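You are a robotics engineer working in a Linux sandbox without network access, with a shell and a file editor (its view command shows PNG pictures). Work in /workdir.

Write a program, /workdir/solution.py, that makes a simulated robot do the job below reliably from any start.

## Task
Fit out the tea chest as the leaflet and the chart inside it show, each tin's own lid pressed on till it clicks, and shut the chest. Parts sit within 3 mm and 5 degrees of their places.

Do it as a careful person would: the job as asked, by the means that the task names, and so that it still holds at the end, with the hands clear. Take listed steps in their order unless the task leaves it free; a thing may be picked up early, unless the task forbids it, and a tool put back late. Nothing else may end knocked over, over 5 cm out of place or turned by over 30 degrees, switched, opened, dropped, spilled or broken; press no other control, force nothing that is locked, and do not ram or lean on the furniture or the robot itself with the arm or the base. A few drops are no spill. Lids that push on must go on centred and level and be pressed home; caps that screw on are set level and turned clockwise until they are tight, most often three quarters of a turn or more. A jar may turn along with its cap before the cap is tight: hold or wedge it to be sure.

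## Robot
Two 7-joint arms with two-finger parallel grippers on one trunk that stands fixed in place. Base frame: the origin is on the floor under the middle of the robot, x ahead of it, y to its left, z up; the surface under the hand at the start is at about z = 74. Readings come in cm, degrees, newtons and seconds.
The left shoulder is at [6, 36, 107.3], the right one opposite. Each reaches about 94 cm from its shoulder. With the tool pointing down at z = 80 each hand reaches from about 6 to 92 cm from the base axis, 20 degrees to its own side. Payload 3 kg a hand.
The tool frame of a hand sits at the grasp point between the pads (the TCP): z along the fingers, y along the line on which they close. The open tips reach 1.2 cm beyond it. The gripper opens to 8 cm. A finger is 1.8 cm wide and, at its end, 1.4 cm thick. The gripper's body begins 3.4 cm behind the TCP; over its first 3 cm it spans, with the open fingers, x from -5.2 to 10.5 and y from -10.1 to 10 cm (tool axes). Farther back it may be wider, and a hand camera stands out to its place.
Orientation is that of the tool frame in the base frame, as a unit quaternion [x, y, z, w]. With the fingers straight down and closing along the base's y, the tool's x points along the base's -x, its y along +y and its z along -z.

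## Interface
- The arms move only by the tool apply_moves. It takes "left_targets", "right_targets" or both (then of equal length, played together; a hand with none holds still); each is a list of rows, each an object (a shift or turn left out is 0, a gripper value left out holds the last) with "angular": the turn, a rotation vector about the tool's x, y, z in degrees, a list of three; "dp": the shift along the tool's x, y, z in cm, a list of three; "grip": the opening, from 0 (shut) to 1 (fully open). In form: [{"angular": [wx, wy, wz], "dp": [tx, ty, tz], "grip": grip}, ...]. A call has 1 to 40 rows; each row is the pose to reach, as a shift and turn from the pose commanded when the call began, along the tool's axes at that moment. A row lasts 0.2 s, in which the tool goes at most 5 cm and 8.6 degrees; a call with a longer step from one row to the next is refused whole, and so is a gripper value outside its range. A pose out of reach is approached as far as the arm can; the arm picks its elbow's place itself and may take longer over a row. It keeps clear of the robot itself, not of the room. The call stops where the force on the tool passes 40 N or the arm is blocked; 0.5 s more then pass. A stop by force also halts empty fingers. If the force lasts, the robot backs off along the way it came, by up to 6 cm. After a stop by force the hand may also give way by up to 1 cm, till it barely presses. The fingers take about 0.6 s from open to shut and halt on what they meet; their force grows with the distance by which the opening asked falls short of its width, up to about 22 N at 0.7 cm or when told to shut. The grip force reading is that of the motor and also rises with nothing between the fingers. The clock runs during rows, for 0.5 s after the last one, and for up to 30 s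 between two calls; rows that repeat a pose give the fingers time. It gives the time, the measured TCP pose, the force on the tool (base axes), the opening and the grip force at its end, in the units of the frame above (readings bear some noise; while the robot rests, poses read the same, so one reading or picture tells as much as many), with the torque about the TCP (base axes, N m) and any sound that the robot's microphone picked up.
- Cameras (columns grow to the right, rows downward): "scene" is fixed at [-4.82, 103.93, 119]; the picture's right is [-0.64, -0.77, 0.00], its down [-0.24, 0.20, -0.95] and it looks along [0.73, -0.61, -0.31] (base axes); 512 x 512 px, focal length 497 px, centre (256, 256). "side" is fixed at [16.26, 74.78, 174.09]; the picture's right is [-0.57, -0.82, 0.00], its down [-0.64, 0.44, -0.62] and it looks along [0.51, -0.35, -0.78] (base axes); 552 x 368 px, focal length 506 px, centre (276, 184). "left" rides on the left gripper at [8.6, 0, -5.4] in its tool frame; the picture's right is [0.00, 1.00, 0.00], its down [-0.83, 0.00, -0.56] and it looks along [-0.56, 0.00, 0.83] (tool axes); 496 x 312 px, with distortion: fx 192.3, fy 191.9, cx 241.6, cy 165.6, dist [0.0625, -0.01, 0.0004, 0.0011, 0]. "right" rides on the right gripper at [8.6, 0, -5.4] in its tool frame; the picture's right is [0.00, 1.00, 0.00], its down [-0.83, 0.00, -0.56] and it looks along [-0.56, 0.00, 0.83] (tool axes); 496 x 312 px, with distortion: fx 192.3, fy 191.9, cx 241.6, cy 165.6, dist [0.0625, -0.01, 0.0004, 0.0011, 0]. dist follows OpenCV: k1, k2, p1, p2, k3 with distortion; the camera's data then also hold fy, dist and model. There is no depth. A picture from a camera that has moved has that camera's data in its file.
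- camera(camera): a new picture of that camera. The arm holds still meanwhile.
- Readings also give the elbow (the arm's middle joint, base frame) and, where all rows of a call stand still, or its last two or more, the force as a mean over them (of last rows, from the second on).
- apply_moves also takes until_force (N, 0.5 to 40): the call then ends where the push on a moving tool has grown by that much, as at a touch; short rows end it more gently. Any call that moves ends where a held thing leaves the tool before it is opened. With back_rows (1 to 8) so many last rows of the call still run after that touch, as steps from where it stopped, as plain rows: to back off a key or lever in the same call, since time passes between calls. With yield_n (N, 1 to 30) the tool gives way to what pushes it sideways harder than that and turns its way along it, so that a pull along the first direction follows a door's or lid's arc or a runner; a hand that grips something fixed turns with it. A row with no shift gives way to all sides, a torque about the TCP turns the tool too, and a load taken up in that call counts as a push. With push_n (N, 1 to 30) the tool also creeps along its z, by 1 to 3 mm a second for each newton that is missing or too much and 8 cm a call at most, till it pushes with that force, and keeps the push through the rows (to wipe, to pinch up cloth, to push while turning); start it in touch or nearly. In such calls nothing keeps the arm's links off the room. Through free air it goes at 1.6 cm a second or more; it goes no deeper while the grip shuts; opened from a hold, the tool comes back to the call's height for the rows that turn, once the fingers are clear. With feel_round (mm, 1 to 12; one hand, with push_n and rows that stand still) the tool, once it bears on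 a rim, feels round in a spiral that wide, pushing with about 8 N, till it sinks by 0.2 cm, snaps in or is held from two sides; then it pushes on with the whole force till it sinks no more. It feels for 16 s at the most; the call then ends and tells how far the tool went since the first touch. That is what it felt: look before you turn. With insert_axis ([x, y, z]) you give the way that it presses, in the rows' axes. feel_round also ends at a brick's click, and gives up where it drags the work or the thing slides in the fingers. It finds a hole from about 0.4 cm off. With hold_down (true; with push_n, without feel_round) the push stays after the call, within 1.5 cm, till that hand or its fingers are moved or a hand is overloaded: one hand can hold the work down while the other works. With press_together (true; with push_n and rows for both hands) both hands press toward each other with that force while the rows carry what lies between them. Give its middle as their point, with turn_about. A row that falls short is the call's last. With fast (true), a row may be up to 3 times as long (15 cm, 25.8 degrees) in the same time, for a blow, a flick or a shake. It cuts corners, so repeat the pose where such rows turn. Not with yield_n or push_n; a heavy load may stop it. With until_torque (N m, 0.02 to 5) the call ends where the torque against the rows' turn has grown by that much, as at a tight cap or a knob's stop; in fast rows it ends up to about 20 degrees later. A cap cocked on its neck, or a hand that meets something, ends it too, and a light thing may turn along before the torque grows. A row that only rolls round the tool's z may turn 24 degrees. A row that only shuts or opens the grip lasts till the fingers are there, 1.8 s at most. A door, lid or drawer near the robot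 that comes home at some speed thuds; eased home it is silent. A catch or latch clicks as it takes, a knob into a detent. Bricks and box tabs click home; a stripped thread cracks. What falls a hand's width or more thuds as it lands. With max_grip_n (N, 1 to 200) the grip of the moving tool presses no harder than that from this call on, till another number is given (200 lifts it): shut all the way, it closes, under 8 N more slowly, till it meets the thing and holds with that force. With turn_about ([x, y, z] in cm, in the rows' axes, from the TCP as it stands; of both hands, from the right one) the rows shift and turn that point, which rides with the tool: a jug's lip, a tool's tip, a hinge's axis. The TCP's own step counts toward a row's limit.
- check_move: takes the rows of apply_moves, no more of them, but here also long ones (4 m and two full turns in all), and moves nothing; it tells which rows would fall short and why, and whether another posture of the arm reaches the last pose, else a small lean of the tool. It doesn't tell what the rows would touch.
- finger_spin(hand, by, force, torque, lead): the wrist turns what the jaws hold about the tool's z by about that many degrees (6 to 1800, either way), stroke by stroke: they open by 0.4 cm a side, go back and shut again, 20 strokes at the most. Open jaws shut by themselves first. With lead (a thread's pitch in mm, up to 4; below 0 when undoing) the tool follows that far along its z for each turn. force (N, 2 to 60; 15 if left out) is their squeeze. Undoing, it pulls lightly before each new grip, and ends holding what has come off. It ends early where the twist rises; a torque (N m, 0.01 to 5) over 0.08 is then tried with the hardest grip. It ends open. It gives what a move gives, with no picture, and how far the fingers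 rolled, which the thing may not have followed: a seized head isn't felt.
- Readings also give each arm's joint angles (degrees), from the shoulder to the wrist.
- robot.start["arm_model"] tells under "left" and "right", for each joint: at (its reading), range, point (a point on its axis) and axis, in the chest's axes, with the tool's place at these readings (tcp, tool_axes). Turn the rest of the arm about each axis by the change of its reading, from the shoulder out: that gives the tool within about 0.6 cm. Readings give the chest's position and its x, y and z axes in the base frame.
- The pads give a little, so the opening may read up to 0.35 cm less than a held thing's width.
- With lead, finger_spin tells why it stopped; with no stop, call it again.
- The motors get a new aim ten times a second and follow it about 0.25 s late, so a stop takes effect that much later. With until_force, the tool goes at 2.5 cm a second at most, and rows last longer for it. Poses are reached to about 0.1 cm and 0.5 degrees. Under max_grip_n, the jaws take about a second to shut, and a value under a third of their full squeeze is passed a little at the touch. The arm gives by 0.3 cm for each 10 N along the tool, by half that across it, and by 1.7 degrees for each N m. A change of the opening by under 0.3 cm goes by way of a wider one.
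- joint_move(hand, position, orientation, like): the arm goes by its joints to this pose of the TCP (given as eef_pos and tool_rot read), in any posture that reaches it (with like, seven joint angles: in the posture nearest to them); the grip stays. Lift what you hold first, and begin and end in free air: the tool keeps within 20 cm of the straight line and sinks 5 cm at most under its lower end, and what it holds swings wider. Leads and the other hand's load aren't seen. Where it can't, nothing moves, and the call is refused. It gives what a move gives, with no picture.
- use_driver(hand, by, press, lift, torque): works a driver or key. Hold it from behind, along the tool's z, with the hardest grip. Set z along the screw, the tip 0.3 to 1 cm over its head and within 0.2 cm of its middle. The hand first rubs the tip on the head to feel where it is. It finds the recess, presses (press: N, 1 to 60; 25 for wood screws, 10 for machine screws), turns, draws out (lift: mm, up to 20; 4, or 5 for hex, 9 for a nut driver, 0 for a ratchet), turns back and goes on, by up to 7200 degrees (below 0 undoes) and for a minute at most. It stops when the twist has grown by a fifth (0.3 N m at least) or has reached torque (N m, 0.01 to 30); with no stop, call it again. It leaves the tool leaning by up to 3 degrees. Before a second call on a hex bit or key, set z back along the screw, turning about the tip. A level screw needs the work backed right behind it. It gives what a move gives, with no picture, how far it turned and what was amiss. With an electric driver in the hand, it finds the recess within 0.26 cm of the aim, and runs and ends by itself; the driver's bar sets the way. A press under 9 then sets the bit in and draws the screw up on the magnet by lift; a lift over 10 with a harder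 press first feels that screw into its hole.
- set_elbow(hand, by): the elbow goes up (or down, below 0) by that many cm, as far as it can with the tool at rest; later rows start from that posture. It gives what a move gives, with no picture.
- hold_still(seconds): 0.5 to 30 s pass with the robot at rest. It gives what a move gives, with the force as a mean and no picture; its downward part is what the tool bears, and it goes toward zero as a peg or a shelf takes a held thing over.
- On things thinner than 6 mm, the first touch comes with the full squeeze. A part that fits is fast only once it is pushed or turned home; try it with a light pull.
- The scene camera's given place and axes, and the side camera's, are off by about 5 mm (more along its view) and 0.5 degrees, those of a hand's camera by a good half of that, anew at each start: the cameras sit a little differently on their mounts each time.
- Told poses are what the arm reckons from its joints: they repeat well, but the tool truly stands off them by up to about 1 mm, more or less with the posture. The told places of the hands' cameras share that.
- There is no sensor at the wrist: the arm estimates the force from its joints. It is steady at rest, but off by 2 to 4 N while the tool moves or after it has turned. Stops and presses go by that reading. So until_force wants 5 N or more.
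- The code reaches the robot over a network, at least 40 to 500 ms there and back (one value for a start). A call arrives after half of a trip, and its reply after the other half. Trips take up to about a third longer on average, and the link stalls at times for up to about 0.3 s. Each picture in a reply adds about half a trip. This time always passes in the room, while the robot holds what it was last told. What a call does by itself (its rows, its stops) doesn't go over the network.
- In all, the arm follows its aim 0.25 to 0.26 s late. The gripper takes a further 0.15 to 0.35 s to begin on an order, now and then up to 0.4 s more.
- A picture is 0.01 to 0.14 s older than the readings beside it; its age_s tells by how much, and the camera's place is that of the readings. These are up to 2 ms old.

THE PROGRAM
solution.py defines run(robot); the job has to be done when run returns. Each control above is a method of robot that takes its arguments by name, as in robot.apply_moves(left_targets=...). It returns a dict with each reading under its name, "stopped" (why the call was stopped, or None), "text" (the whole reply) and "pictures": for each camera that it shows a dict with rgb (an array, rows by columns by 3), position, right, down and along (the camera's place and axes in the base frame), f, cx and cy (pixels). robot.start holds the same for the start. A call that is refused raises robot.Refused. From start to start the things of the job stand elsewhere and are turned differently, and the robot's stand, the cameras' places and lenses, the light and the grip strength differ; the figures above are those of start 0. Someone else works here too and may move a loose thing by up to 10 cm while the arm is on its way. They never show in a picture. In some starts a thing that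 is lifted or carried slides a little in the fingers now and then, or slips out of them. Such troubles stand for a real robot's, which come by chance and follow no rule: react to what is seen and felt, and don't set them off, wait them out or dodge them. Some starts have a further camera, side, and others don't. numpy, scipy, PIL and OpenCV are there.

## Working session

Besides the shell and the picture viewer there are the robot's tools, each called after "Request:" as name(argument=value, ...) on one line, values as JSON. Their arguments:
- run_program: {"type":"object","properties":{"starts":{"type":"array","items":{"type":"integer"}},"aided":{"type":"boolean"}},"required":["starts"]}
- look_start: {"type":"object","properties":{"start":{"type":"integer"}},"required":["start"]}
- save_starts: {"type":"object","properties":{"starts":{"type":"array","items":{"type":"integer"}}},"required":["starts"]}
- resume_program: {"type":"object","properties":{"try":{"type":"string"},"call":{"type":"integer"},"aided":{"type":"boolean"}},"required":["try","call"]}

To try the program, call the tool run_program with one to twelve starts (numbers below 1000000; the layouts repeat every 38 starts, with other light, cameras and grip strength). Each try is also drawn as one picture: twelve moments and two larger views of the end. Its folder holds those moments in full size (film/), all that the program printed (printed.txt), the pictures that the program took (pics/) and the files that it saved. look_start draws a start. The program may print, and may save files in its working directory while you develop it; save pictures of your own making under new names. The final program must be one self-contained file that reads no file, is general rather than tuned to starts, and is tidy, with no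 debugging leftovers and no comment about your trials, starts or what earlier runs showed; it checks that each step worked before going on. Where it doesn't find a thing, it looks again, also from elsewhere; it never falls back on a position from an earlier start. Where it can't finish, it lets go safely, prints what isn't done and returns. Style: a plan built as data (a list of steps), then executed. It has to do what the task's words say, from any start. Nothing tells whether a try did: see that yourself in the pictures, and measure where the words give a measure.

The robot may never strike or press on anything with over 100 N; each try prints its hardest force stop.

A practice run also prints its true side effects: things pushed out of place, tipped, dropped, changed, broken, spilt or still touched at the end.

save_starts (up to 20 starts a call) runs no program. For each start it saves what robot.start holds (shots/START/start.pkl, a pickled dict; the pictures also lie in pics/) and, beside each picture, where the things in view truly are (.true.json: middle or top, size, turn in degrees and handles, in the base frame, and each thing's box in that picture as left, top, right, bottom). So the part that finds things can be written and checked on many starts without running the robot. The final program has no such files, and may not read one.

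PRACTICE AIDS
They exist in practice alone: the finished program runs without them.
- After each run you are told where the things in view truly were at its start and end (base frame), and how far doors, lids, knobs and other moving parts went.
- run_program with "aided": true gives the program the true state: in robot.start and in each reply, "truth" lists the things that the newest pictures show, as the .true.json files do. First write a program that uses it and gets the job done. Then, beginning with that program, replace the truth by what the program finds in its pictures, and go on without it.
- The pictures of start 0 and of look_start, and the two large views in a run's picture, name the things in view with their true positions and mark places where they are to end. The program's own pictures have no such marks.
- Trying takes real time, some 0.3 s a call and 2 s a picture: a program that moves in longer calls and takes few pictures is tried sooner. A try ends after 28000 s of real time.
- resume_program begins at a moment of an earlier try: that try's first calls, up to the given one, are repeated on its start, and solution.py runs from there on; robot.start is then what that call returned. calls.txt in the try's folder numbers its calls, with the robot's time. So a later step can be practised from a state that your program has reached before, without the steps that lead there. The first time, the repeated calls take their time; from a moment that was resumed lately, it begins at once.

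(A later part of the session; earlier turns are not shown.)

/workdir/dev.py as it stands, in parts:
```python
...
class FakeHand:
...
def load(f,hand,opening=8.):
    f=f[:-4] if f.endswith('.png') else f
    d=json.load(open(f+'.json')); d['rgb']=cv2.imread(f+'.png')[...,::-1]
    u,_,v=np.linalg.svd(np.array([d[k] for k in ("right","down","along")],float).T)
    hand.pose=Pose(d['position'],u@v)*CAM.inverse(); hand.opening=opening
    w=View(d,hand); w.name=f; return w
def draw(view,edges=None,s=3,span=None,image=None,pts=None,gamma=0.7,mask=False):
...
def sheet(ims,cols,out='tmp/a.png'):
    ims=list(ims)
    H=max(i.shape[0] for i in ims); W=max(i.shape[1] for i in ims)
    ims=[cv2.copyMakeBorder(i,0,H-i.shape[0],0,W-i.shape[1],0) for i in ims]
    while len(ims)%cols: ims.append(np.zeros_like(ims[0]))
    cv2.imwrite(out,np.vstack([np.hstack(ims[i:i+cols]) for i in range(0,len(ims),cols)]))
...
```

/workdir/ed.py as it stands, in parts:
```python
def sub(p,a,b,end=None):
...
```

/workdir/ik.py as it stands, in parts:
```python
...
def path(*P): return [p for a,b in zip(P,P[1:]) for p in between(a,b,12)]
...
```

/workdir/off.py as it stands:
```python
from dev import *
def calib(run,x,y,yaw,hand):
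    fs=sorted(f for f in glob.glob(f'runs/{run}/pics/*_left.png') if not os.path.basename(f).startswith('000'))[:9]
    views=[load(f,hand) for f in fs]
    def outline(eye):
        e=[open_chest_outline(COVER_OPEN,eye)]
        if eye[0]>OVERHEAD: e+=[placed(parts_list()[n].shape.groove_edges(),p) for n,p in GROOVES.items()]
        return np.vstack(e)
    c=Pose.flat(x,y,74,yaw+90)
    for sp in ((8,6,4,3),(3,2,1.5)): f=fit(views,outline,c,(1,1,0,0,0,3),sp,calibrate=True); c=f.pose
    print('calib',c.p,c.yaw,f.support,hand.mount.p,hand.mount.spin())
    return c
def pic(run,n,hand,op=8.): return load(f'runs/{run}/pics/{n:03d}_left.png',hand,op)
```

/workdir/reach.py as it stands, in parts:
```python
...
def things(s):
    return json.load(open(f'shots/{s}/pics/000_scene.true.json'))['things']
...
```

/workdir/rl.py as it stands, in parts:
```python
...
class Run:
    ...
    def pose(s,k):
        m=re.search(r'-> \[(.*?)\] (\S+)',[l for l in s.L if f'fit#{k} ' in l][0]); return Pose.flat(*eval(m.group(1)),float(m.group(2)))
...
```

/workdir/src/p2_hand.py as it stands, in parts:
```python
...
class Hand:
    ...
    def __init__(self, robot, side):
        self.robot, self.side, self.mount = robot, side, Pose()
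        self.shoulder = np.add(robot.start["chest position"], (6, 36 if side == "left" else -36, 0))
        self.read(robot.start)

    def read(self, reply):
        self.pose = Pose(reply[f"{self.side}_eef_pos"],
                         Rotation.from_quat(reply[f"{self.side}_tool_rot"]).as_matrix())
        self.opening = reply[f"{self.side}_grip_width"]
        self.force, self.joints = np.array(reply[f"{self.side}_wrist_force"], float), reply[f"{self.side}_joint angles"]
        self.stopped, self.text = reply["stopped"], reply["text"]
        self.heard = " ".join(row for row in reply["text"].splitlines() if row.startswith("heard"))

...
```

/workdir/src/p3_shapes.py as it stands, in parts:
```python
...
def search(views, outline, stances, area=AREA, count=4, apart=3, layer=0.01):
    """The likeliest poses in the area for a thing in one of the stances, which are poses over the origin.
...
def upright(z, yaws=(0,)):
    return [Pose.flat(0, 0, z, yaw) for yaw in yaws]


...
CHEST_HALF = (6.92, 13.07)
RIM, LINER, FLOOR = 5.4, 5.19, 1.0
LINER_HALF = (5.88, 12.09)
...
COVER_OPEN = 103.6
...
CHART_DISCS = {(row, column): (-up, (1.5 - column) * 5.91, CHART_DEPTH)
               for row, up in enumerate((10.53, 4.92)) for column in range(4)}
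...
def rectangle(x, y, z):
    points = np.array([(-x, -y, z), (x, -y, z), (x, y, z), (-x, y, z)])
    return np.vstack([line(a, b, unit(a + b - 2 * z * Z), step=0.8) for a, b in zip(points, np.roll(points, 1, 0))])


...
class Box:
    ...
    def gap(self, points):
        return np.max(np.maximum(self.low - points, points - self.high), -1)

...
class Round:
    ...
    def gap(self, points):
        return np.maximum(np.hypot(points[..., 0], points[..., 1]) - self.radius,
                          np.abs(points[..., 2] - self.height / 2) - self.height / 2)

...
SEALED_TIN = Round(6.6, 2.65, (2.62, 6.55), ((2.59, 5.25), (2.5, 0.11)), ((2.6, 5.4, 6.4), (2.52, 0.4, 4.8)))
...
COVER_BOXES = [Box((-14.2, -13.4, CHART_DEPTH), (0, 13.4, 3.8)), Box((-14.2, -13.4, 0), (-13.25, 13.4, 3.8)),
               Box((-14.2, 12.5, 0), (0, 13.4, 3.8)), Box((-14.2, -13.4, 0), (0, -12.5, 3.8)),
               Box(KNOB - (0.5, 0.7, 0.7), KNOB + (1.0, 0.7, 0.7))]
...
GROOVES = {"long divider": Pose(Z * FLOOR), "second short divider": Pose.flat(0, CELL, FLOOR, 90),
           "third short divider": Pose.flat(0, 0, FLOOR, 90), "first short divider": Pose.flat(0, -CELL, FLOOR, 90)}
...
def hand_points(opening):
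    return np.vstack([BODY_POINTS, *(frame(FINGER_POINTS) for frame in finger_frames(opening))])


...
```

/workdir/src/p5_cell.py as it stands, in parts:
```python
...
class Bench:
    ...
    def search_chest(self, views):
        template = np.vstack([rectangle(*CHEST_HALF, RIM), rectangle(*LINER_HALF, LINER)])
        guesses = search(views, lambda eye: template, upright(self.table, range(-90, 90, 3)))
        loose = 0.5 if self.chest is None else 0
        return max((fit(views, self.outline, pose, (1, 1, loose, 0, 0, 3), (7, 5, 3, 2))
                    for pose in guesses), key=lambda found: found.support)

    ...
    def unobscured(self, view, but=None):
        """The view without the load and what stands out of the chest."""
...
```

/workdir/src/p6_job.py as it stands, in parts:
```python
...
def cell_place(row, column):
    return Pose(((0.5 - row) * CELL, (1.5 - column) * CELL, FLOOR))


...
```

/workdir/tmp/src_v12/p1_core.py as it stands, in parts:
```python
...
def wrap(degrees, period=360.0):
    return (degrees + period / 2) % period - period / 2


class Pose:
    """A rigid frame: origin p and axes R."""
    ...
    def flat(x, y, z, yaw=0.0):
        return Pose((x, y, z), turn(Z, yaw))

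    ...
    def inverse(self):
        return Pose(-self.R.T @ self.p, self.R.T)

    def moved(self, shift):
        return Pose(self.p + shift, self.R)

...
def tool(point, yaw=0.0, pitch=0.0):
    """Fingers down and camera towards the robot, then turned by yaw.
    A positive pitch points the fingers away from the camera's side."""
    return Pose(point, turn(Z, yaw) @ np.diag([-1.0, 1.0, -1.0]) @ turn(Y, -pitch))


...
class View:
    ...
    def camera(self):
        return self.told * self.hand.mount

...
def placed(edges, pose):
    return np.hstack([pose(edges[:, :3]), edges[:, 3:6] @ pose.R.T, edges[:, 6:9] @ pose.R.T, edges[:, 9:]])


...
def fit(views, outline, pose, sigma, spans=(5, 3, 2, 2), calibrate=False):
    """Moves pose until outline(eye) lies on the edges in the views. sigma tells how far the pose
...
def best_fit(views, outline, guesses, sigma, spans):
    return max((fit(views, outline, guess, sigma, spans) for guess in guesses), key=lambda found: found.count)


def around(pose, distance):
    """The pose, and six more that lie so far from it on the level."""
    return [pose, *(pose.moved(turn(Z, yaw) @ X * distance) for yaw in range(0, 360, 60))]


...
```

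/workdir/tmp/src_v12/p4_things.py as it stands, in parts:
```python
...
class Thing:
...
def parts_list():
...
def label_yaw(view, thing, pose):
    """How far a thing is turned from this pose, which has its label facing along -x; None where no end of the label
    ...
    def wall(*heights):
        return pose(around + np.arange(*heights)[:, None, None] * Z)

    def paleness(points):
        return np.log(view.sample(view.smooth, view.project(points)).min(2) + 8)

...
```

```bash
cd /workdir && cat > sh.py <<'E'
import cv2,numpy as np,sys,glob,os
def sh(run,ns,out,cols=3):
    ims=[cv2.imread(f'runs/{run}/pics/{n:03d}_left.png')[::-1,::-1].copy() for n in ns]
    for im,n in zip(ims,ns): cv2.putText(im,str(n),(5,20),0,0.7,(0,255,255),2)
    while len(ims)%cols: ims.append(ims[0]*0)
    cv2.imwrite(out,np.vstack([np.hstack(ims[i:i+cols]) for i in range(0,len(ims),cols)]))
def nums(run): return sorted(int(os.path.basename(f)[:3]) for f in glob.glob(f'runs/{run}/pics/*_left.png'))
E
python - <<'E'
from sh import *
n=nums('040_start45'); print(n[-50:])
cams=[l.split() for l in open('runs/040_start45/calls.txt') if 'camera' in l]
print([(c[0],c[1]) for c in cams[-50:]])
sh('040_start45',n[-42:-30],'tmp/a.png'); sh('040_start45',n[-30:-18],'tmp/b.png')
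E
```

```text
[355, 357, 359, 365, 375, 377, 383, 387, 394, 397, 403, 409, 416, 418, 425, 429, 437, 443, 452, 454, 456, 458, 460, 462, 464, 466, 468, 474, 482, 484, 486, 488, 491, 493, 495, 497, 499, 501, 503, 506, 508, 514, 523, 525, 527, 529, 532, 535, 537, 539]
[('310', '582.7'), ('312', '585.8'), ('314', '589.3'), ('320', '601.1'), ('329', '613.5'), ('331', '616.2'), ('337', '627.0'), ('341', '634.5'), ('348', '643.4'), ('350', '647.6'), ('356', '658.6'), ('362', '667.8'), ('369', '677.0'), ('371', '679.9'), ('377', '689.0'), ('381', '696.3'), ('389', '706.3'), ('395', '714.2'), ('403', '727.6'), ('405', '729.6'), ('407', '731.5'), ('409', '733.4'), ('411', '735.3'), ('413', '737.9'), ('415', '740.2'), ('417', '742.7'), ('419', '748.4'), ('425', '756.2'), ('432', '768.7'), ('434', '770.6'), ('436', '772.5'), ('438', '774.5'), ('441', '782.0'), ('443', '783.9'), ('445', '786.6'), ('447', '788.6'), ('449', '791.5'), ('451', '795.0'), ('453', '797.3'), ('455', '799.0'), ('457', '804.1'), ('463', '811.9'), ('472', '828.5'), ('474', '830.5'), ('476', '832.4'), ('478', '834.4'), ('481', '841.0'), ('483', '843.0'), ('485', '845.0'), ('487', '846.9')]
```

View /workdir/tmp/a.png

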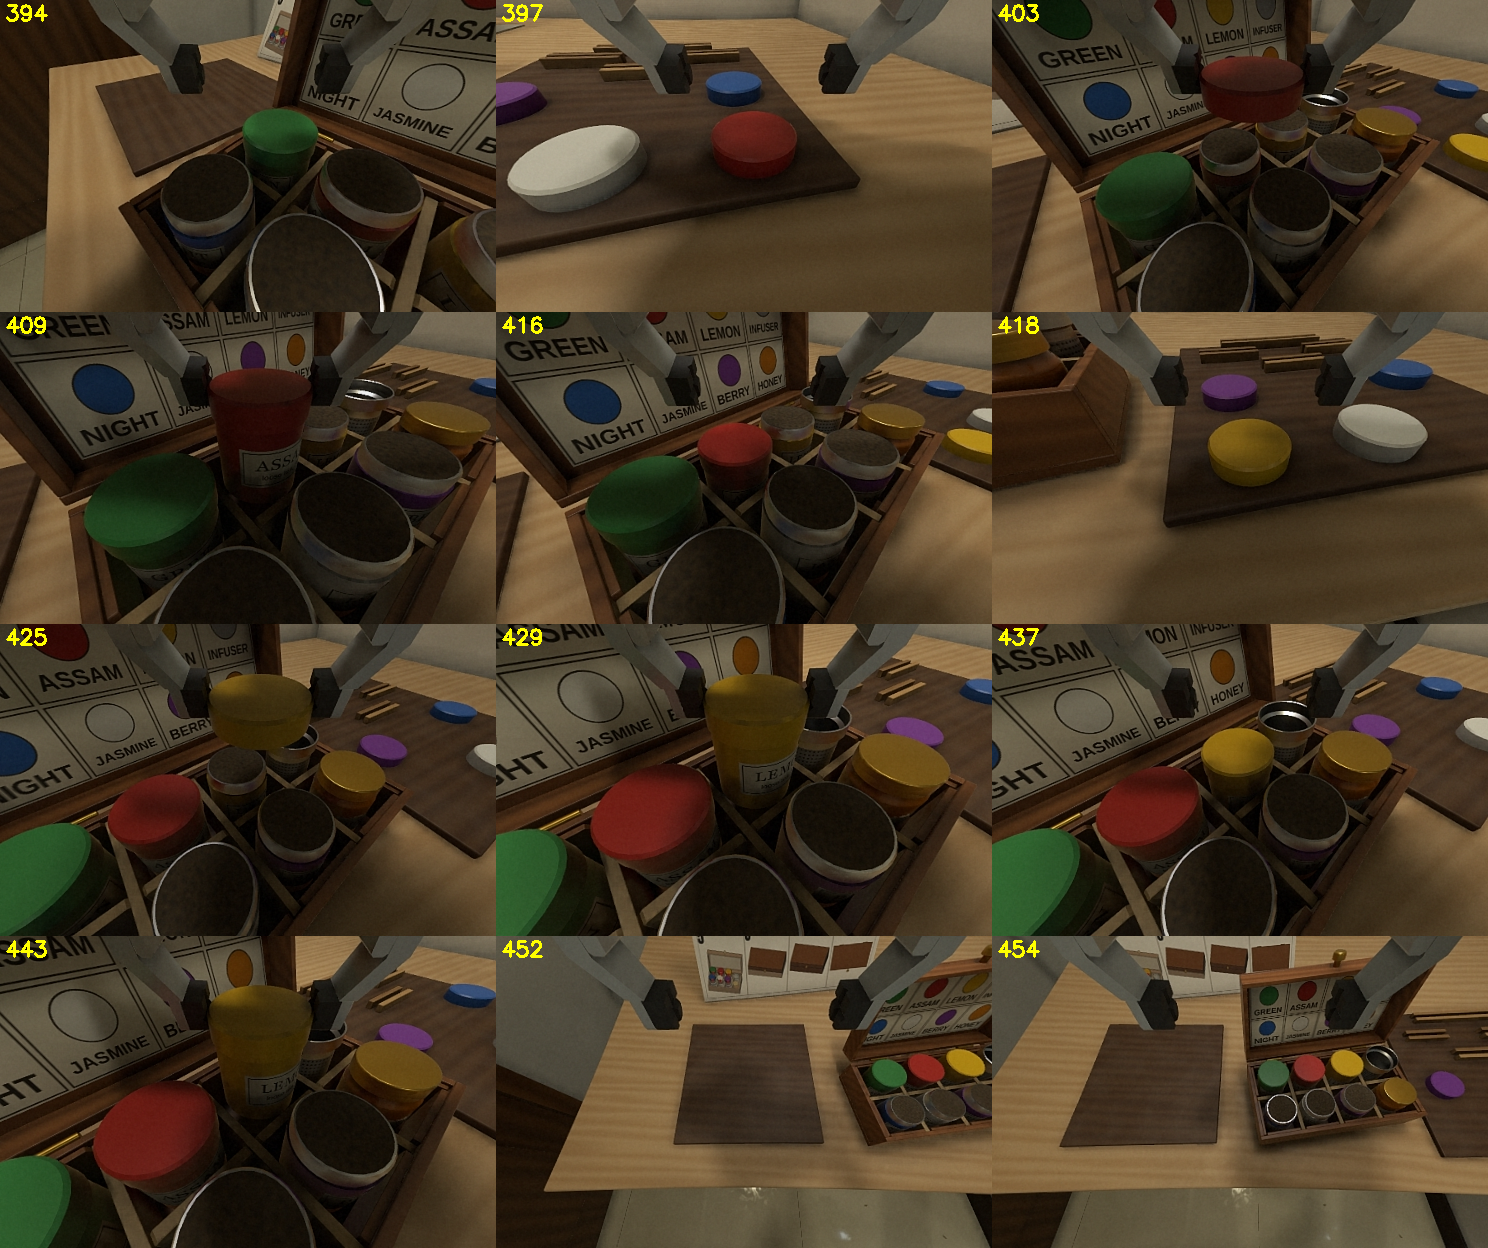

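View /workdir/tmp/b.png

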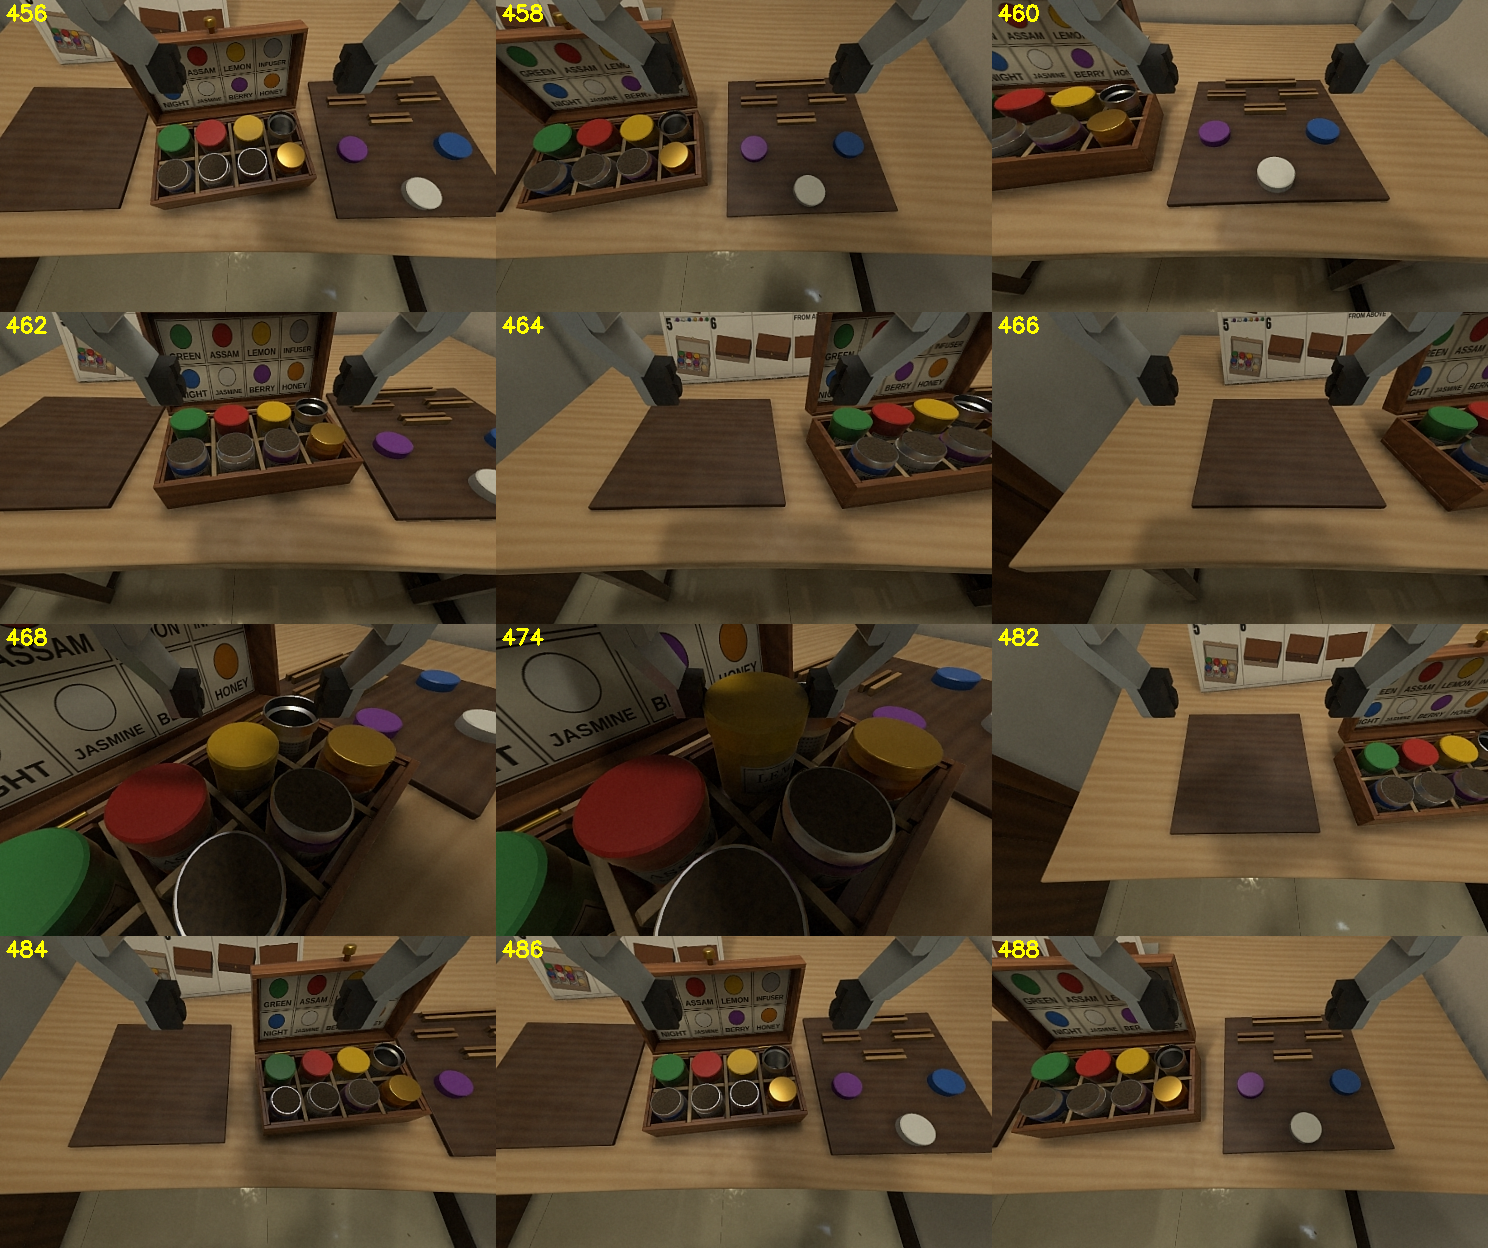

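```bash
cd /workdir && cat > t45.py <<'E'
from off import *
run='040_start45'
h=FakeHand(); c0=calib(run,68.3,26.0,-80,h)
class B(Bench):
    def __init__(s):
        s.left=h; s.things=parts_list(); s.chest=s.tray=None; s.angle=COVER_OPEN; s.load=None; s.chart={}
def bench(c,sealed=()):
    b=B(); b.chest=c
    for n,p in GROOVES.items(): b.things[n].fitted=True; b.things[n].pose=c*p
    names=['green tin','red tin','yellow tin','infuser','blue tin','white tin','purple tin','honey jar']
    for cell,n in zip(CHART_DISCS,names):
        t=b.things[n]; t.fitted=True; t.pose=c*cell_place(*cell); b.chart[cell]=t
        if n.split()[0] in sealed: t.shape=SEALED_TIN
    return b
def show(t,f): print(t,np.round(f.pose.p[:2],2),round(f.pose.yaw,2),f.seen,f.count,round(f.support,2))
E
python - <<'E'
from t45 import *
b=bench(c0,('green','red','yellow'))
for ns in ((452,454,456,458),(482,484,486,488),(532,535,537,539)):
    views=[pic(run,n,h) for n in ns]
    f=best_fit(views,b.outline,[Pose.flat(x,y,74,yaw) for x in (68,69,70,71) for y in (26,) for yaw in (10,7,4,1)],(1,1,0,0,0,3),(6,4,3,2)); show(ns,f)
    f=fit([b.unobscured(v) for v in views],b.outline,b.chest,(1,1,0,0,0,3),(6,4,3,2)); show('  prog',f)
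ims=[]
for n in (387,394,403,409,416,425,429,437,443,468,474):
    v=pic(run,n,h,5.6); print(n,'tool',np.round(c0.inverse()(v.tool.p),2),round(v.tool.heading-c0.yaw,1))
    b=bench(c0,('green','red','yellow'))
    f=fit([b.unobscured(v)],b.outline,c0,(0.5, 0.5, 0.05, 0, 0, 1.5), (5, 3, 2, 1.5)); show('   ',f)
    f2=best_fit([b.unobscured(v)],b.outline,[g*Pose.flat(0,0,0,y) for g in around(c0,0.4) for y in (-1.5,0,1.5)],(0.5, 0.5, 0.05, 0, 0, 1.5), (5, 3, 2, 1.5)); show('   ',f2)
    if n in(425,437,443,468): ims.append(draw(b.unobscured(v),placed(b.outline(f.pose.inverse()(v.camera.p)),f.pose),1.5,1.5,gamma=0.5))
sheet(ims,2)
E
```

```text
calib [68.25297291 26.05189902 74.        ] 10.046464735476446 0.8309120258272801 [0.24244414 0.15176563 0.01670396] [-0.21608389  0.21744648  0.0400666 ]
(452, 454, 456, 458) [68.34 26.19] 9.23 1707 1254 0.73
  prog [68.35 26.19] 9.21 1092 942 0.86
(482, 484, 486, 488) [69.26 26.44] 5.89 1687 1217 0.72
  prog [68.34 26.15] 10.45 1086 272 0.25
(532, 535, 537, 539) [70.45 26.39] 0.11 1661 1218 0.73
  prog [68.36 26.19] 10.22 1088 233 0.21
387 tool [ 2.88  9.35 11.27] 40.3
    [68.09 26.07] 9.99 83 67 0.81
    [68.09 26.07] 9.99 83 67 0.81
394 tool [ 0.85  9.31 12.29] 42.5
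    [68.06 26.09] 9.95 89 77 0.87
    [68.09 26.06] 10.08 89 78 0.88
403 tool [ 0.35  3.29 13.86] -39.7
    [68.08 26.1 ] 9.94 186 133 0.72
    [68.08 26.1 ] 9.9 187 135 0.72
409 tool [ 2.78  3.24 11.35] -39.8
    [68.13 26.09] 9.87 140 104 0.74
    [68.13 26.09] 9.87 140 104 0.74
416 tool [ 0.82  3.36 12.4 ] -44.3
    [68.12 26.08] 9.9 163 147 0.9
    [68.12 26.08] 9.87 163 147 0.9
425 tool [ 0.35 -3.02 13.99] -40.0
    [68.11 26.07] 9.94 157 116 0.74
    [68.11 26.06] 9.97 158 117 0.74
429 tool [ 2.82 -3.02 11.29] -40.1
    [68.11 26.04] 10.04 126 93 0.74
    [68.11 26.07] 9.94 125 96 0.77
437 tool [ 1.   -2.91 12.57] -44.6
    [68.11 26.04] 9.95 128 116 0.91
    [68.1  26.04] 9.98 129 117 0.91
443 tool [ 2.76 -3.21 11.38] -44.1
    [68.28 26.1 ] 9.56 124 84 0.68
    [68.28 26.1 ] 9.56 124 84 0.68
468 tool [ 1.09 -2.77 12.38] -46.9
    [68.35 26.18] 9.23 126 101 0.8
    [68.29 26.16] 9.43 122 102 0.84
474 tool [ 3.25 -3.1  10.85] -46.7
    [68.31 26.16] 9.86 49 9 0.18
    [68.51 26.42] 9.23 120 27 0.22
```

View /workdir/tmp/a.png

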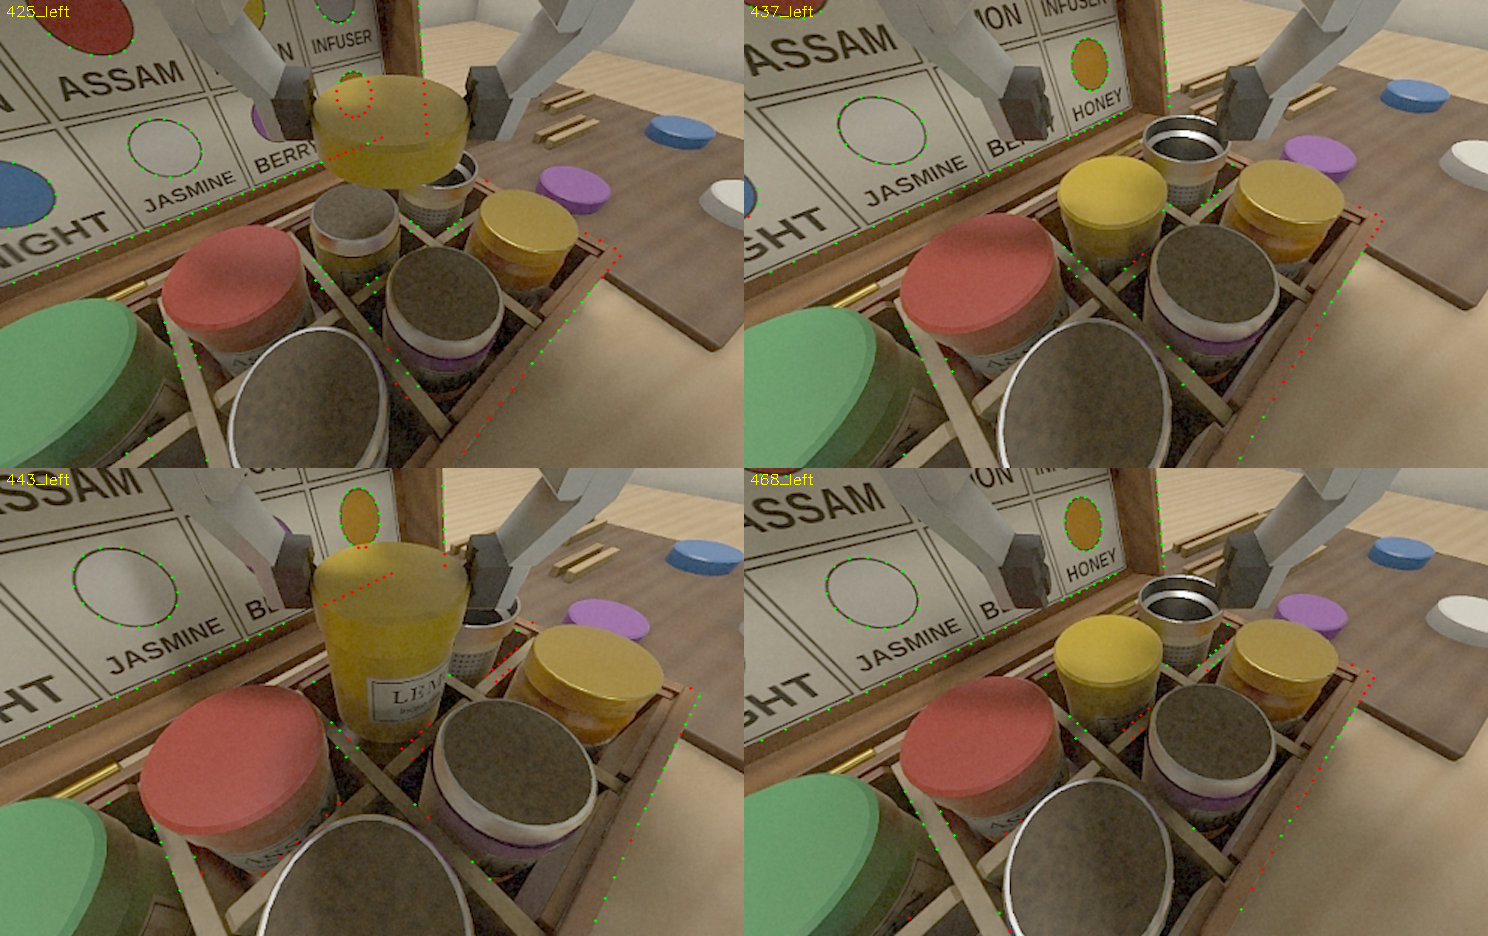

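```bash
cd /workdir && sed -n '/^def label_yaw/,/^def [a-k,m-z]/p' src/p4_things.py; grep -n "label" src/p4_things.py | head -20; python - <<'E'
from t45 import *
ims=[]
for n in (387,409,429,443):
    im=cv2.imread(f'runs/{run}/pics/{n:03d}_left.png')[::-1,::-1]
    im=cv2.resize(im[40:200,190:330],None,fx=2.7,fy=2.7,interpolation=cv2.INTER_CUBIC); ims.append((255*(im/255.)**0.5).astype('uint8'))
cv2.imwrite('tmp/a.png',np.hstack(ims))
E
```

```text
def label_yaw(view, thing, pose):
    """How far a thing is turned from this pose, which has its label facing along -x; None where no end of the label
    shows. On the white tin only the label's printed frame stands out, and the print tells which end that is."""
    shape, plain = thing.shape, thing.name == "white tin"
    angles = np.degrees(np.arctan2(*pose.inverse()(view.camera.p)[1::-1])) + np.arange(-60, 60.1, 0.5)
    around = shape.walls[-1][0] * np.stack([np.cos(np.radians(angles)), np.sin(np.radians(angles)), 0 * angles], 1)

    def wall(*heights):
        return pose(around + np.arange(*heights)[:, None, None] * Z)

    def paleness(points):
        return np.log(view.sample(view.smooth, view.project(points)).min(2) + 8)

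    band = wall(1.7, 3.4 if shape is JAR else 3.9, 0.08)
    paper, seen = paleness(band), view.sees(band)
    at = [paper[:, k:k + len(angles) - 32] for k in range(0, 33, 8)]
    if plain:
        marks = [np.minimum(at[1], at[3]) - at[2]]
    else:
        marks = [(at[3] - np.maximum(at[0], at[1])) / 4, (at[1] - np.maximum(at[3], at[4])) / 4]
    scores = cv2.GaussianBlur(np.percentile(marks * (seen[:, 8:-24] & seen[:, 24:-8]), 35, axis=1), (13, 1), 1.5)
    falling, end = np.unravel_index(scores.argmax(), scores.shape)
    if scores.max() < 0.025 or not 4 < end < scores.shape[1] - 5:
        return None
    if plain:
        rough = np.abs(np.diff(paleness(wall(1.0, 4.7, 0.15)), 2, axis=0))
        falling = rough[:, max(end - 32, 0):end + 8].mean() > rough[:, end + 24:end + 64].mean()
    return wrap(angles[end + 16] - (thing.label if falling else -thing.label) - 180)
15:    label: float = 0.0      # the angle from the middle of its label to either end
21:        """Whether its pose tells where its label is."""
22:        return self.label > 0 and self.lost_at is None
128:def label_yaw(view, thing, pose):
129:    """How far a thing is turned from this pose, which has its label facing along -x; None where no end of the label
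130:    shows. On the white tin only the label's printed frame stands out, and the print tells which end that is."""
155:    return wrap(angles[end + 16] - (thing.label if falling else -thing.label) - 180)
calib [68.25297291 26.05189902 74.        ] 10.046464735476446 0.8309120258272801 [0.24244414 0.15176563 0.01670396] [-0.21608389  0.21744648  0.0400666 ]
```

View /workdir/tmp/a.png

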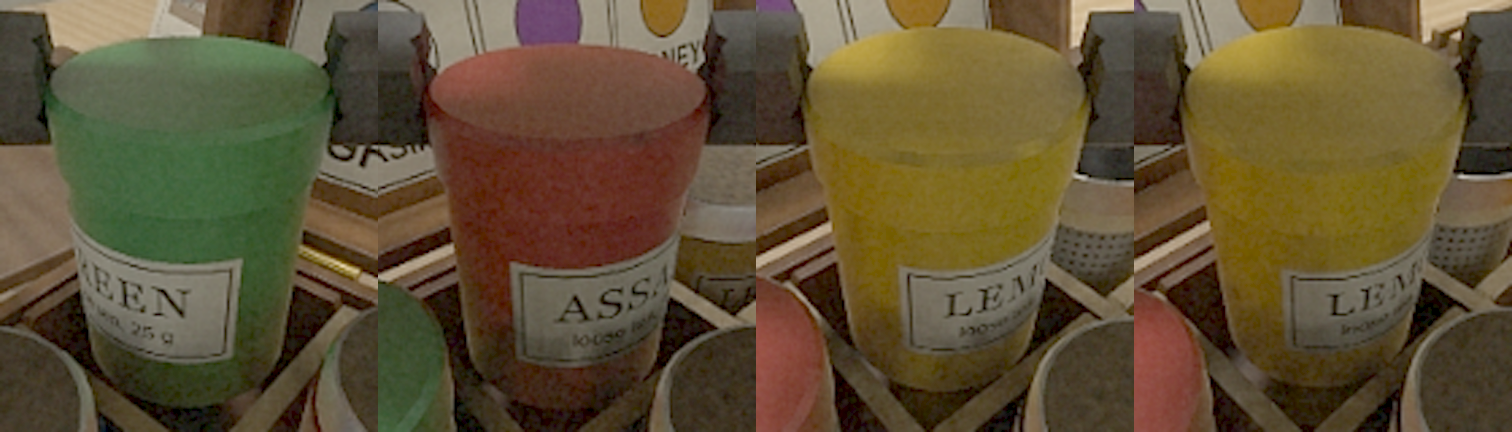

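```bash
cd /workdir && grep -n "Thing(" src/p4_things.py; cat > lab.py <<'E'
from t45 import *
import inspect,pickle
src=open('src/p4_things.py').read(); src=src[src.index('def label_yaw'):]
exec(src.replace('def label_yaw','def lab_dbg').replace('''    return wrap(angles[end + 16]''','''    global DBG; DBG=(angles,paper,seen,scores,falling,end)
    return wrap(angles[end + 16]'''))
R={'040_start45':((68.3,26.0,-80),),'040_start44':((69.8,28.7,-79),),'040_start42':((69.7,28.3,-105),),'040_start41':((69.2,28.6,-90),),'040_start40':((74.6,27.8,-76),),'038_start34':((71.2,27.9,-88),),'038_start33':((69.4,28.8,-98),)}
out=[]
for run,(a,) in R.items():
    hh=FakeHand(); c=calib(run,*a,hh); T=parts_list()
    names=['green tin','red tin','yellow tin','infuser','blue tin','white tin','purple tin','honey jar']
    for f in sorted(glob.glob(f'runs/{run}/pics/*_left.png'))[40:]:
        d=json.load(open(f[:-4]+'.json'))
        if not 85<d['position'][2]<93: continue
        v=load(f,hh,5.3); q=c.inverse()(v.tool.p)
        if abs(q[2]-11.3)>0.35: continue
        for cell,n in zip(CHART_DISCS,names):
            pl=cell_place(*cell)
            if np.linalg.norm((q-pl.p)[:2])<0.9 and 'tin' in n:
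                t=T[n]; t.shape=SEALED_TIN
                g=Pose((*v.tool.p[:2],v.tool.p[2]-6.85),c.R)
                ft=best_fit([v],lambda eye:SEALED_TIN.outline(eye,1.5),around(g,0.2),(0.3,0.3,0.2,0,0,0),(5,3,2,1.5))
                y=lab_dbg(v,t,ft.pose)
                if y is not None: out.append((run,f[-12:-9],n,y,DBG))
pickle.dump(out,open('tmp/lab.pkl','wb'))
for run,f,n,y,(angles,paper,seen,scores,falling,end) in out:
    prof=np.median(paper,0); s=-np.gradient(prof) if falling else np.gradient(prof)
    k=end+16; w=s[k-12:k+13]; j=w.argmax()-12
    print(run,f,n,'old',round(y,1),'falling',int(falling),'shift',j*0.5,'new',round(y+j*0.5,1), ''.join(str(int(np.clip(9.9*x/scores.max(),0,9))) for x in scores[int(falling),max(end-14,0):end+15]))
E
time python lab.py | grep -v calib
```

```text
30:    things = [Thing(name, LONG if name.startswith("long") else SHORT) for name in HOLDERS]
31:    things += [Thing(f"{tea} tin", TIN, np.multiply(colour, 0.7), TEA_LEAVES, 60.3 if tea == "white" else 67.3)
33:    things += [Thing("honey jar", JAR, HONEY, GOLD, 61.5), Thing("infuser", INFUSER, STEEL, HOLLOW)]
34:    things += [Thing(f"{tea} lid", LID, colour, colour) for tea, colour in TEAS.items()]
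040_start45 387 green tin old -4.0 falling 1 shift -1.5 new -5.5 13467888877899999764210000000
040_start45 409 red tin old 4.9 falling 0 shift -2.5 new 2.4 24578898887889998753211111211
040_start45 429 yellow tin old 5.1 falling 0 shift 1.0 new 6.1 00000012457899999887787764321
040_start45 443 yellow tin old 2.2 falling 0 shift 2.0 new 4.2 00000001346789998877777765321
040_start44 356 green tin old -0.9 falling 1 shift -1.5 new -2.4 22345667788999999865421000000
040_start44 378 red tin old 1.7 falling 0 shift 0.5 new 2.2 00000124578999999999887654321
040_start44 401 yellow tin old 1.2 falling 0 shift 0.5 new 1.7 00001235678899999998876543321
040_start44 421 blue tin old 1.2 falling 0 shift 1.0 new 2.2 00001123567899999887665432100
040_start44 443 white tin old 0.1 falling 0 shift 1.0 new 1.1 00000000000479985100000000000
040_start44 461 purple tin old 1.4 falling 0 shift 1.0 new 2.4 00000013467899999887766543211
040_start42 365 green tin old 2.4 falling 1 shift -1.0 new 1.4 01234566677899999876432100000
040_start42 385 red tin old 0.6 falling 0 shift 2.5 new 3.1 00000000235789999876677887642
040_start42 407 yellow tin old 0.6 falling 0 shift 1.5 new 2.1 00000001346789999887777765432
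040_start42 427 blue tin old 1.0 falling 0 shift 1.5 new 2.5 00000001357899998876676653210Traceback (most recent call last):
  File "/workdir/lab.py", line 28, in <module>
    print(run,f,n,'old',round(y,1),'falling',int(falling),'shift',j*0.5,'new',round(y+j*0.5,1), ''.join(str(int(np.clip(9.9*x/scores.max(),0,9))) for x in scores[int(falling),max(end-14,0):end+15]))
                                                                                                                                                           ~~~~~~^^^^^^^^^^^^^^^^^^^^^^^^^^^^^^^^^^^
IndexError: index 1 is out of bounds for axis 0 with size 1

real	0m11.312s
user	0m10.299s
sys	0m0.490s
```

```bash
cd /workdir && cat > lab2.py <<'E'
import pickle,numpy as np,cv2
out=pickle.load(open('tmp/lab.pkl','rb'))
for run,f,n,y,(angles,paper,seen,scores,falling,end) in out:
    if n=='white tin': print(run,f,n,round(y,1)); continue
    sg=-1 if falling else 1
    prof=np.median(paper,0); k=end+16
    s=sg*np.gradient(prof); j=s[k-12:k+13].argmax()-12
    lin=np.exp(prof); s2=sg*np.gradient(lin); 
    # half-level crossing from the coloured side
    seg=lin[k-16:k+17][::sg]; lo=seg[:5].mean(); hi=seg.max(); c=np.argmax(seg>(lo+hi)/2); c=c-(seg[c]-(lo+hi)/2)/(seg[c]-seg[c-1]); j2=(c-16)*sg
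    print(run,f,n,'old',round(y*sg,1),'falling',int(falling),'grad',round((y+j*0.5)*sg,1),'half',round((y+j2*0.5)*sg,1))
E
python lab2.py
```

```text
040_start45 387 green tin old 4.0 falling 1 grad 5.5 half 5.9
040_start45 409 red tin old 4.9 falling 0 grad 2.4 half 3.7
040_start45 429 yellow tin old 5.1 falling 0 grad 6.1 half 6.5
040_start45 443 yellow tin old 2.2 falling 0 grad 4.2 half 4.1
040_start44 356 green tin old 0.9 falling 1 grad 2.4 half 2.5
040_start44 378 red tin old 1.7 falling 0 grad 2.2 half 2.9
040_start44 401 yellow tin old 1.2 falling 0 grad 1.7 half 2.3
040_start44 421 blue tin old 1.2 falling 0 grad 2.2 half 2.6
040_start44 443 white tin 0.1
040_start44 461 purple tin old 1.4 falling 0 grad 2.4 half 2.6
040_start42 365 green tin old -2.4 falling 1 grad -1.4 half -0.8
040_start42 385 red tin old 0.6 falling 0 grad 3.1 half 2.9
040_start42 407 yellow tin old 0.6 falling 0 grad 2.1 half 2.5
040_start42 427 blue tin old 1.0 falling 0 grad 2.5 half 2.5
040_start42 448 white tin -0.5
040_start42 467 purple tin old 1.2 falling 0 grad 2.7 half 3.0
040_start41 348 green tin old 0.7 falling 1 grad 2.2 half 2.5
040_start41 370 red tin old 1.0 falling 0 grad 2.5 half 2.9
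040_start41 383 red tin old 0.6 falling 0 grad 1.6 half 2.1
040_start41 403 yellow tin old 0.2 falling 0 grad 2.2 half 2.4
040_start41 424 blue tin old 3.1 falling 1 grad 4.1 half 4.7
040_start41 445 white tin -0.9
040_start41 465 purple tin old 0.3 falling 1 grad 1.8 half 2.2
040_start40 370 green tin old -2.0 falling 1 grad -1.0 half -0.6
040_start40 393 red tin old 0.3 falling 0 grad 2.3 half 2.4
040_start40 414 yellow tin old 1.5 falling 0 grad 1.5 half 3.0
040_start40 479 blue tin old -0.0 falling 1 grad 0.5 half 1.4
040_start40 498 white tin 0.7
040_start40 519 purple tin old 0.5 falling 0 grad 1.5 half 2.4
038_start34 362 green tin old 0.9 falling 1 grad 2.4 half 2.4
038_start34 384 red tin old 1.2 falling 0 grad 2.2 half 2.5
038_start34 405 yellow tin old 0.9 falling 0 grad 1.4 half 2.0
038_start34 427 blue tin old 1.4 falling 0 grad 2.9 half 2.8
038_start34 448 white tin -0.4
038_start34 470 purple tin old 1.2 falling 1 grad 2.7 half 2.5
038_start33 360 green tin old -0.7 falling 1 grad 0.3 half 0.6
038_start33 380 red tin old 2.6 falling 0 grad 2.1 half 3.4
038_start33 402 yellow tin old 0.4 falling 0 grad 1.9 half 1.5
038_start33 423 blue tin old 1.3 falling 0 grad 1.8 half 2.2
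038_start33 443 white tin 1.1
038_start33 463 purple tin old 1.1 falling 1 grad 2.1 half 2.5
```

```bash
cd /workdir && python - <<'E'
from ed import sub
sub('p4','''    if plain:
        rough''','''    end += 16
    if plain:
        rough = np.abs(np.diff(paleness(wall(1.0, 4.7, 0.15)), 2, axis=0))
        falling = rough[:, max(end - 48, 0):end - 8].mean() > rough[:, end + 8:end + 48].mean()
    else:
        inward = -1 if falling else 1
        rise = np.exp(np.median(paper[:, end + inward * np.arange(-16, 17)], 0))
        end += inward * (np.argmax(rise > (rise[:5].mean() + rise.max()) / 2) - 16)
    return wrap(angles[end] - (thing.label if falling else -thing.label) - 180)
''',end='')
sub('p4','else 67.3','else 64.6')
E
tail -14 src/p4_things.py; cat > lab3.py <<'E'
from t45 import *
std={'green tin':(73,49.4,-104),'red tin':(64,66.6,-90),'yellow tin':(82,58,-76),'blue tin':(64,49.4,-104),'purple tin':(64,58,-76),'honey jar':(73,58,-90),'white tin':(73,66.6,-90)}
s45={'green tin':(73.2,50,-103),'red tin':(64.1,67.1,-89),'yellow tin':(82.2,58.7,-75),'blue tin':(64.2,49.9,-103),'purple tin':(64.2,58.5,-75),'honey jar':(73.2,58.6,-89),'white tin':(73.1,67.2,-89)}
R={'040_start45':((68.3,26.0,-80),s45),'040_start44':((69.8,28.7,-79),std),'040_start41':((69.2,28.6,-90),std),'040_start43':((72.1,27.2,-105),std),'038_start34':((71.2,27.9,-88),std),'038_start33':((69.4,28.8,-98),std),'038_start36':((69.2,28.7,-88),std)}
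res={}
for run,(a,P) in R.items():
    hh=FakeHand(); c=calib(run,*a,hh); T=parts_list()
    for f in sorted(glob.glob(f'runs/{run}/pics/*_left.png'))[20:]:
        d=json.load(open(f[:-4]+'.json'))
        if not (85<d['position'][2]<96 and d['position'][1]>38): continue
        v=load(f,hh,8)
        for n,(x,y,yaw) in P.items():
            if np.hypot(v.tool.p[0]-x,v.tool.p[1]-y)<0.5 and v.tool.p[2]>84.3:
                t=T[n]; ft=fit([v],t.shape.outline,Pose.flat(x,y,74.9,yaw+90),(0.4,0.4,0,0,0,0),(5,3,2,1.5))
                r=label_yaw(v,t,ft.pose)
                res.setdefault(n,[]).append(None if r is None else round(float(r*np.sign(wrap(yaw+90-v.tool.heading))),1))
for n,r in res.items(): print(n,r)
E
python lab3.py | grep -v calib; python - <<'E'
from t45 import *
c=Pose.flat(68.11,26.05,74,9.96); b=bench(c,('green','red','yellow'))
cov=[(b.cover,x) for x in COVER_BOXES]
for n,dz,dx in ((387,3.4,0),(409,3.4,0),(416,4.5,2),(429,3.4,0),(437,4.5,2),(443,3.4,0),(468,4.5,2)):
    t=pic(run,n,h).tool
    print(n,round(t.heading-c.yaw,1),round(t.tilt,1),[round(gap(t.moved(c.R[:,0]*dx-Z*(dz-k))(hand_points(6)),cov),2) for k in (0,1,2,3.4)])
b=bench(Pose.flat(68.35,26.19,74,9.2),('green','red','yellow'))
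import time
for ns in ((482,484,486,488),(532,535,537,539)):
    views=[pic(run,n,h) for n in ns]; t=time.time()
    show('masked',b.search_chest([b.unobscured(v) for v in views])); show('raw',b.search_chest(views)); print(time.time()-t)
    template = np.vstack([rectangle(*CHEST_HALF, RIM), rectangle(*LINER_HALF, LINER)])
    print([(np.round(g.p[:2],1),round(g.yaw)) for g in search(views, lambda eye: template, upright(74, range(-90, 90, 3)))])
E
```

```text
        marks = [(at[3] - np.maximum(at[0], at[1])) / 4, (at[1] - np.maximum(at[3], at[4])) / 4]
    scores = cv2.GaussianBlur(np.percentile(marks * (seen[:, 8:-24] & seen[:, 24:-8]), 35, axis=1), (13, 1), 1.5)
    falling, end = np.unravel_index(scores.argmax(), scores.shape)
    if scores.max() < 0.025 or not 4 < end < scores.shape[1] - 5:
        return None
    end += 16
    if plain:
        rough = np.abs(np.diff(paleness(wall(1.0, 4.7, 0.15)), 2, axis=0))
        falling = rough[:, max(end - 48, 0):end - 8].mean() > rough[:, end + 8:end + 48].mean()
    else:
        inward = -1 if falling else 1
        rise = np.exp(np.median(paper[:, end + inward * np.arange(-16, 17)], 0))
        end += inward * (np.argmax(rise > (rise[:5].mean() + rise.max()) / 2) - 16)
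    return wrap(angles[end] - (thing.label if falling else -thing.label) - 180)
green tin [-1.5, 0.4, -1.8, -2.2, -0.4, -1.3, -1.6, -0.2, -0.4, 0.3, -1.1, -1.6, -0.7, -1.4, -1.2, -0.3, -1.2, -0.9, 0.8, -1.0]
red tin [-0.0, 0.1, 0.2, -0.6, -1.5, -1.1, 0.4, -0.3, -0.1, 0.4, -0.8, 0.9, -0.2, -0.5, -0.9, -0.7, -1.2, -1.5, 0.8, -1.2, 1.2]
yellow tin [0.7, -0.2, -0.3, 0.4, -0.5, -0.6, 0.7, -0.7, -0.2, 0.9, -0.7, 0.3, 0.5, -0.7, -0.5, 0.7, -0.9, -0.8, 1.1, -0.7, 0.0]
blue tin [-1.8, 0.1, -1.8, -2.8, -1.3, -2.8, -1.7, -0.1, -1.7, -1.6, -0.3, -1.6, -2.3, -0.6, -2.3, -3.4, -1.0, -2.5, -1.2, -0.4, -1.0]
white tin [0.5, 0.7, 0.1, 0.3, 0.4, 0.5, 0.2, 0.7, 0.8, -0.1, 0.8, 0.7, -0.1, 0.3, 0.5, 0.5, 0.7, 0.7, -0.2, 0.6]
purple tin [-0.9, -1.3, -1.1, -1.0, -2.1, -1.0, 0.1, -1.7, -0.8, -0.7, -1.7, -0.6, -0.7, -1.9, -0.8, -1.5, -3.2, -1.8, -0.8, -2.7, -0.2]
honey jar [0.5, 1.5, 1.2, 1.0, 0.9, 0.1, 0.6, 1.0, 1.1, 1.1, 0.2, 1.1, 1.0, 0.3, 1.0, 0.4, 0.9, 0.3, None]
calib [68.25297291 26.05189902 74.        ] 10.046464735476446 0.8309120258272801 [0.24244414 0.15176563 0.01670396] [-0.21608389  0.21744648  0.0400666 ]
387 40.4 164.6 [np.float64(1.21), np.float64(1.02), np.float64(0.79), np.float64(0.65)]
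409 -39.8 164.8 [np.float64(0.59), np.float64(0.59), np.float64(0.6), np.float64(0.82)]
416 -44.2 163.4 [np.float64(0.17), np.float64(0.41), np.float64(0.59), np.float64(0.33)]
429 -40.0 171.6 [np.float64(0.45), np.float64(0.48), np.float64(0.54), np.float64(0.21)]
437 -44.5 171.3 [np.float64(0.03), np.float64(0.08), np.float64(-0.06), np.float64(-0.19)]
443 -44.1 171.7 [np.float64(0.17), np.float64(0.23), np.float64(0.18), np.float64(-0.05)]
468 -46.8 172.6 [np.float64(-0.11), np.float64(-0.12), np.float64(-0.19), np.float64(-0.05)]
masked [73.01 26.9 ] 6.64 897 254 0.28
raw [69.26 26.44] 5.88 1687 1216 0.72
2.257436752319336
[(array([69.3, 26.3]), 6), (array([74.7, 33.3]), -84), (array([76., 21.]), -84), (array([66.3, 32.3]), -84)]
masked [70.45 26.39] 0.11 939 789 0.84
raw [70.45 26.39] 0.1 1661 1218 0.73
2.2033238410949707
[(array([70.7, 26.3]), 0), (array([84.7, 26. ]), 0), (array([76.7, 32.7]), -90), (array([76.3, 20. ]), -90)]
```

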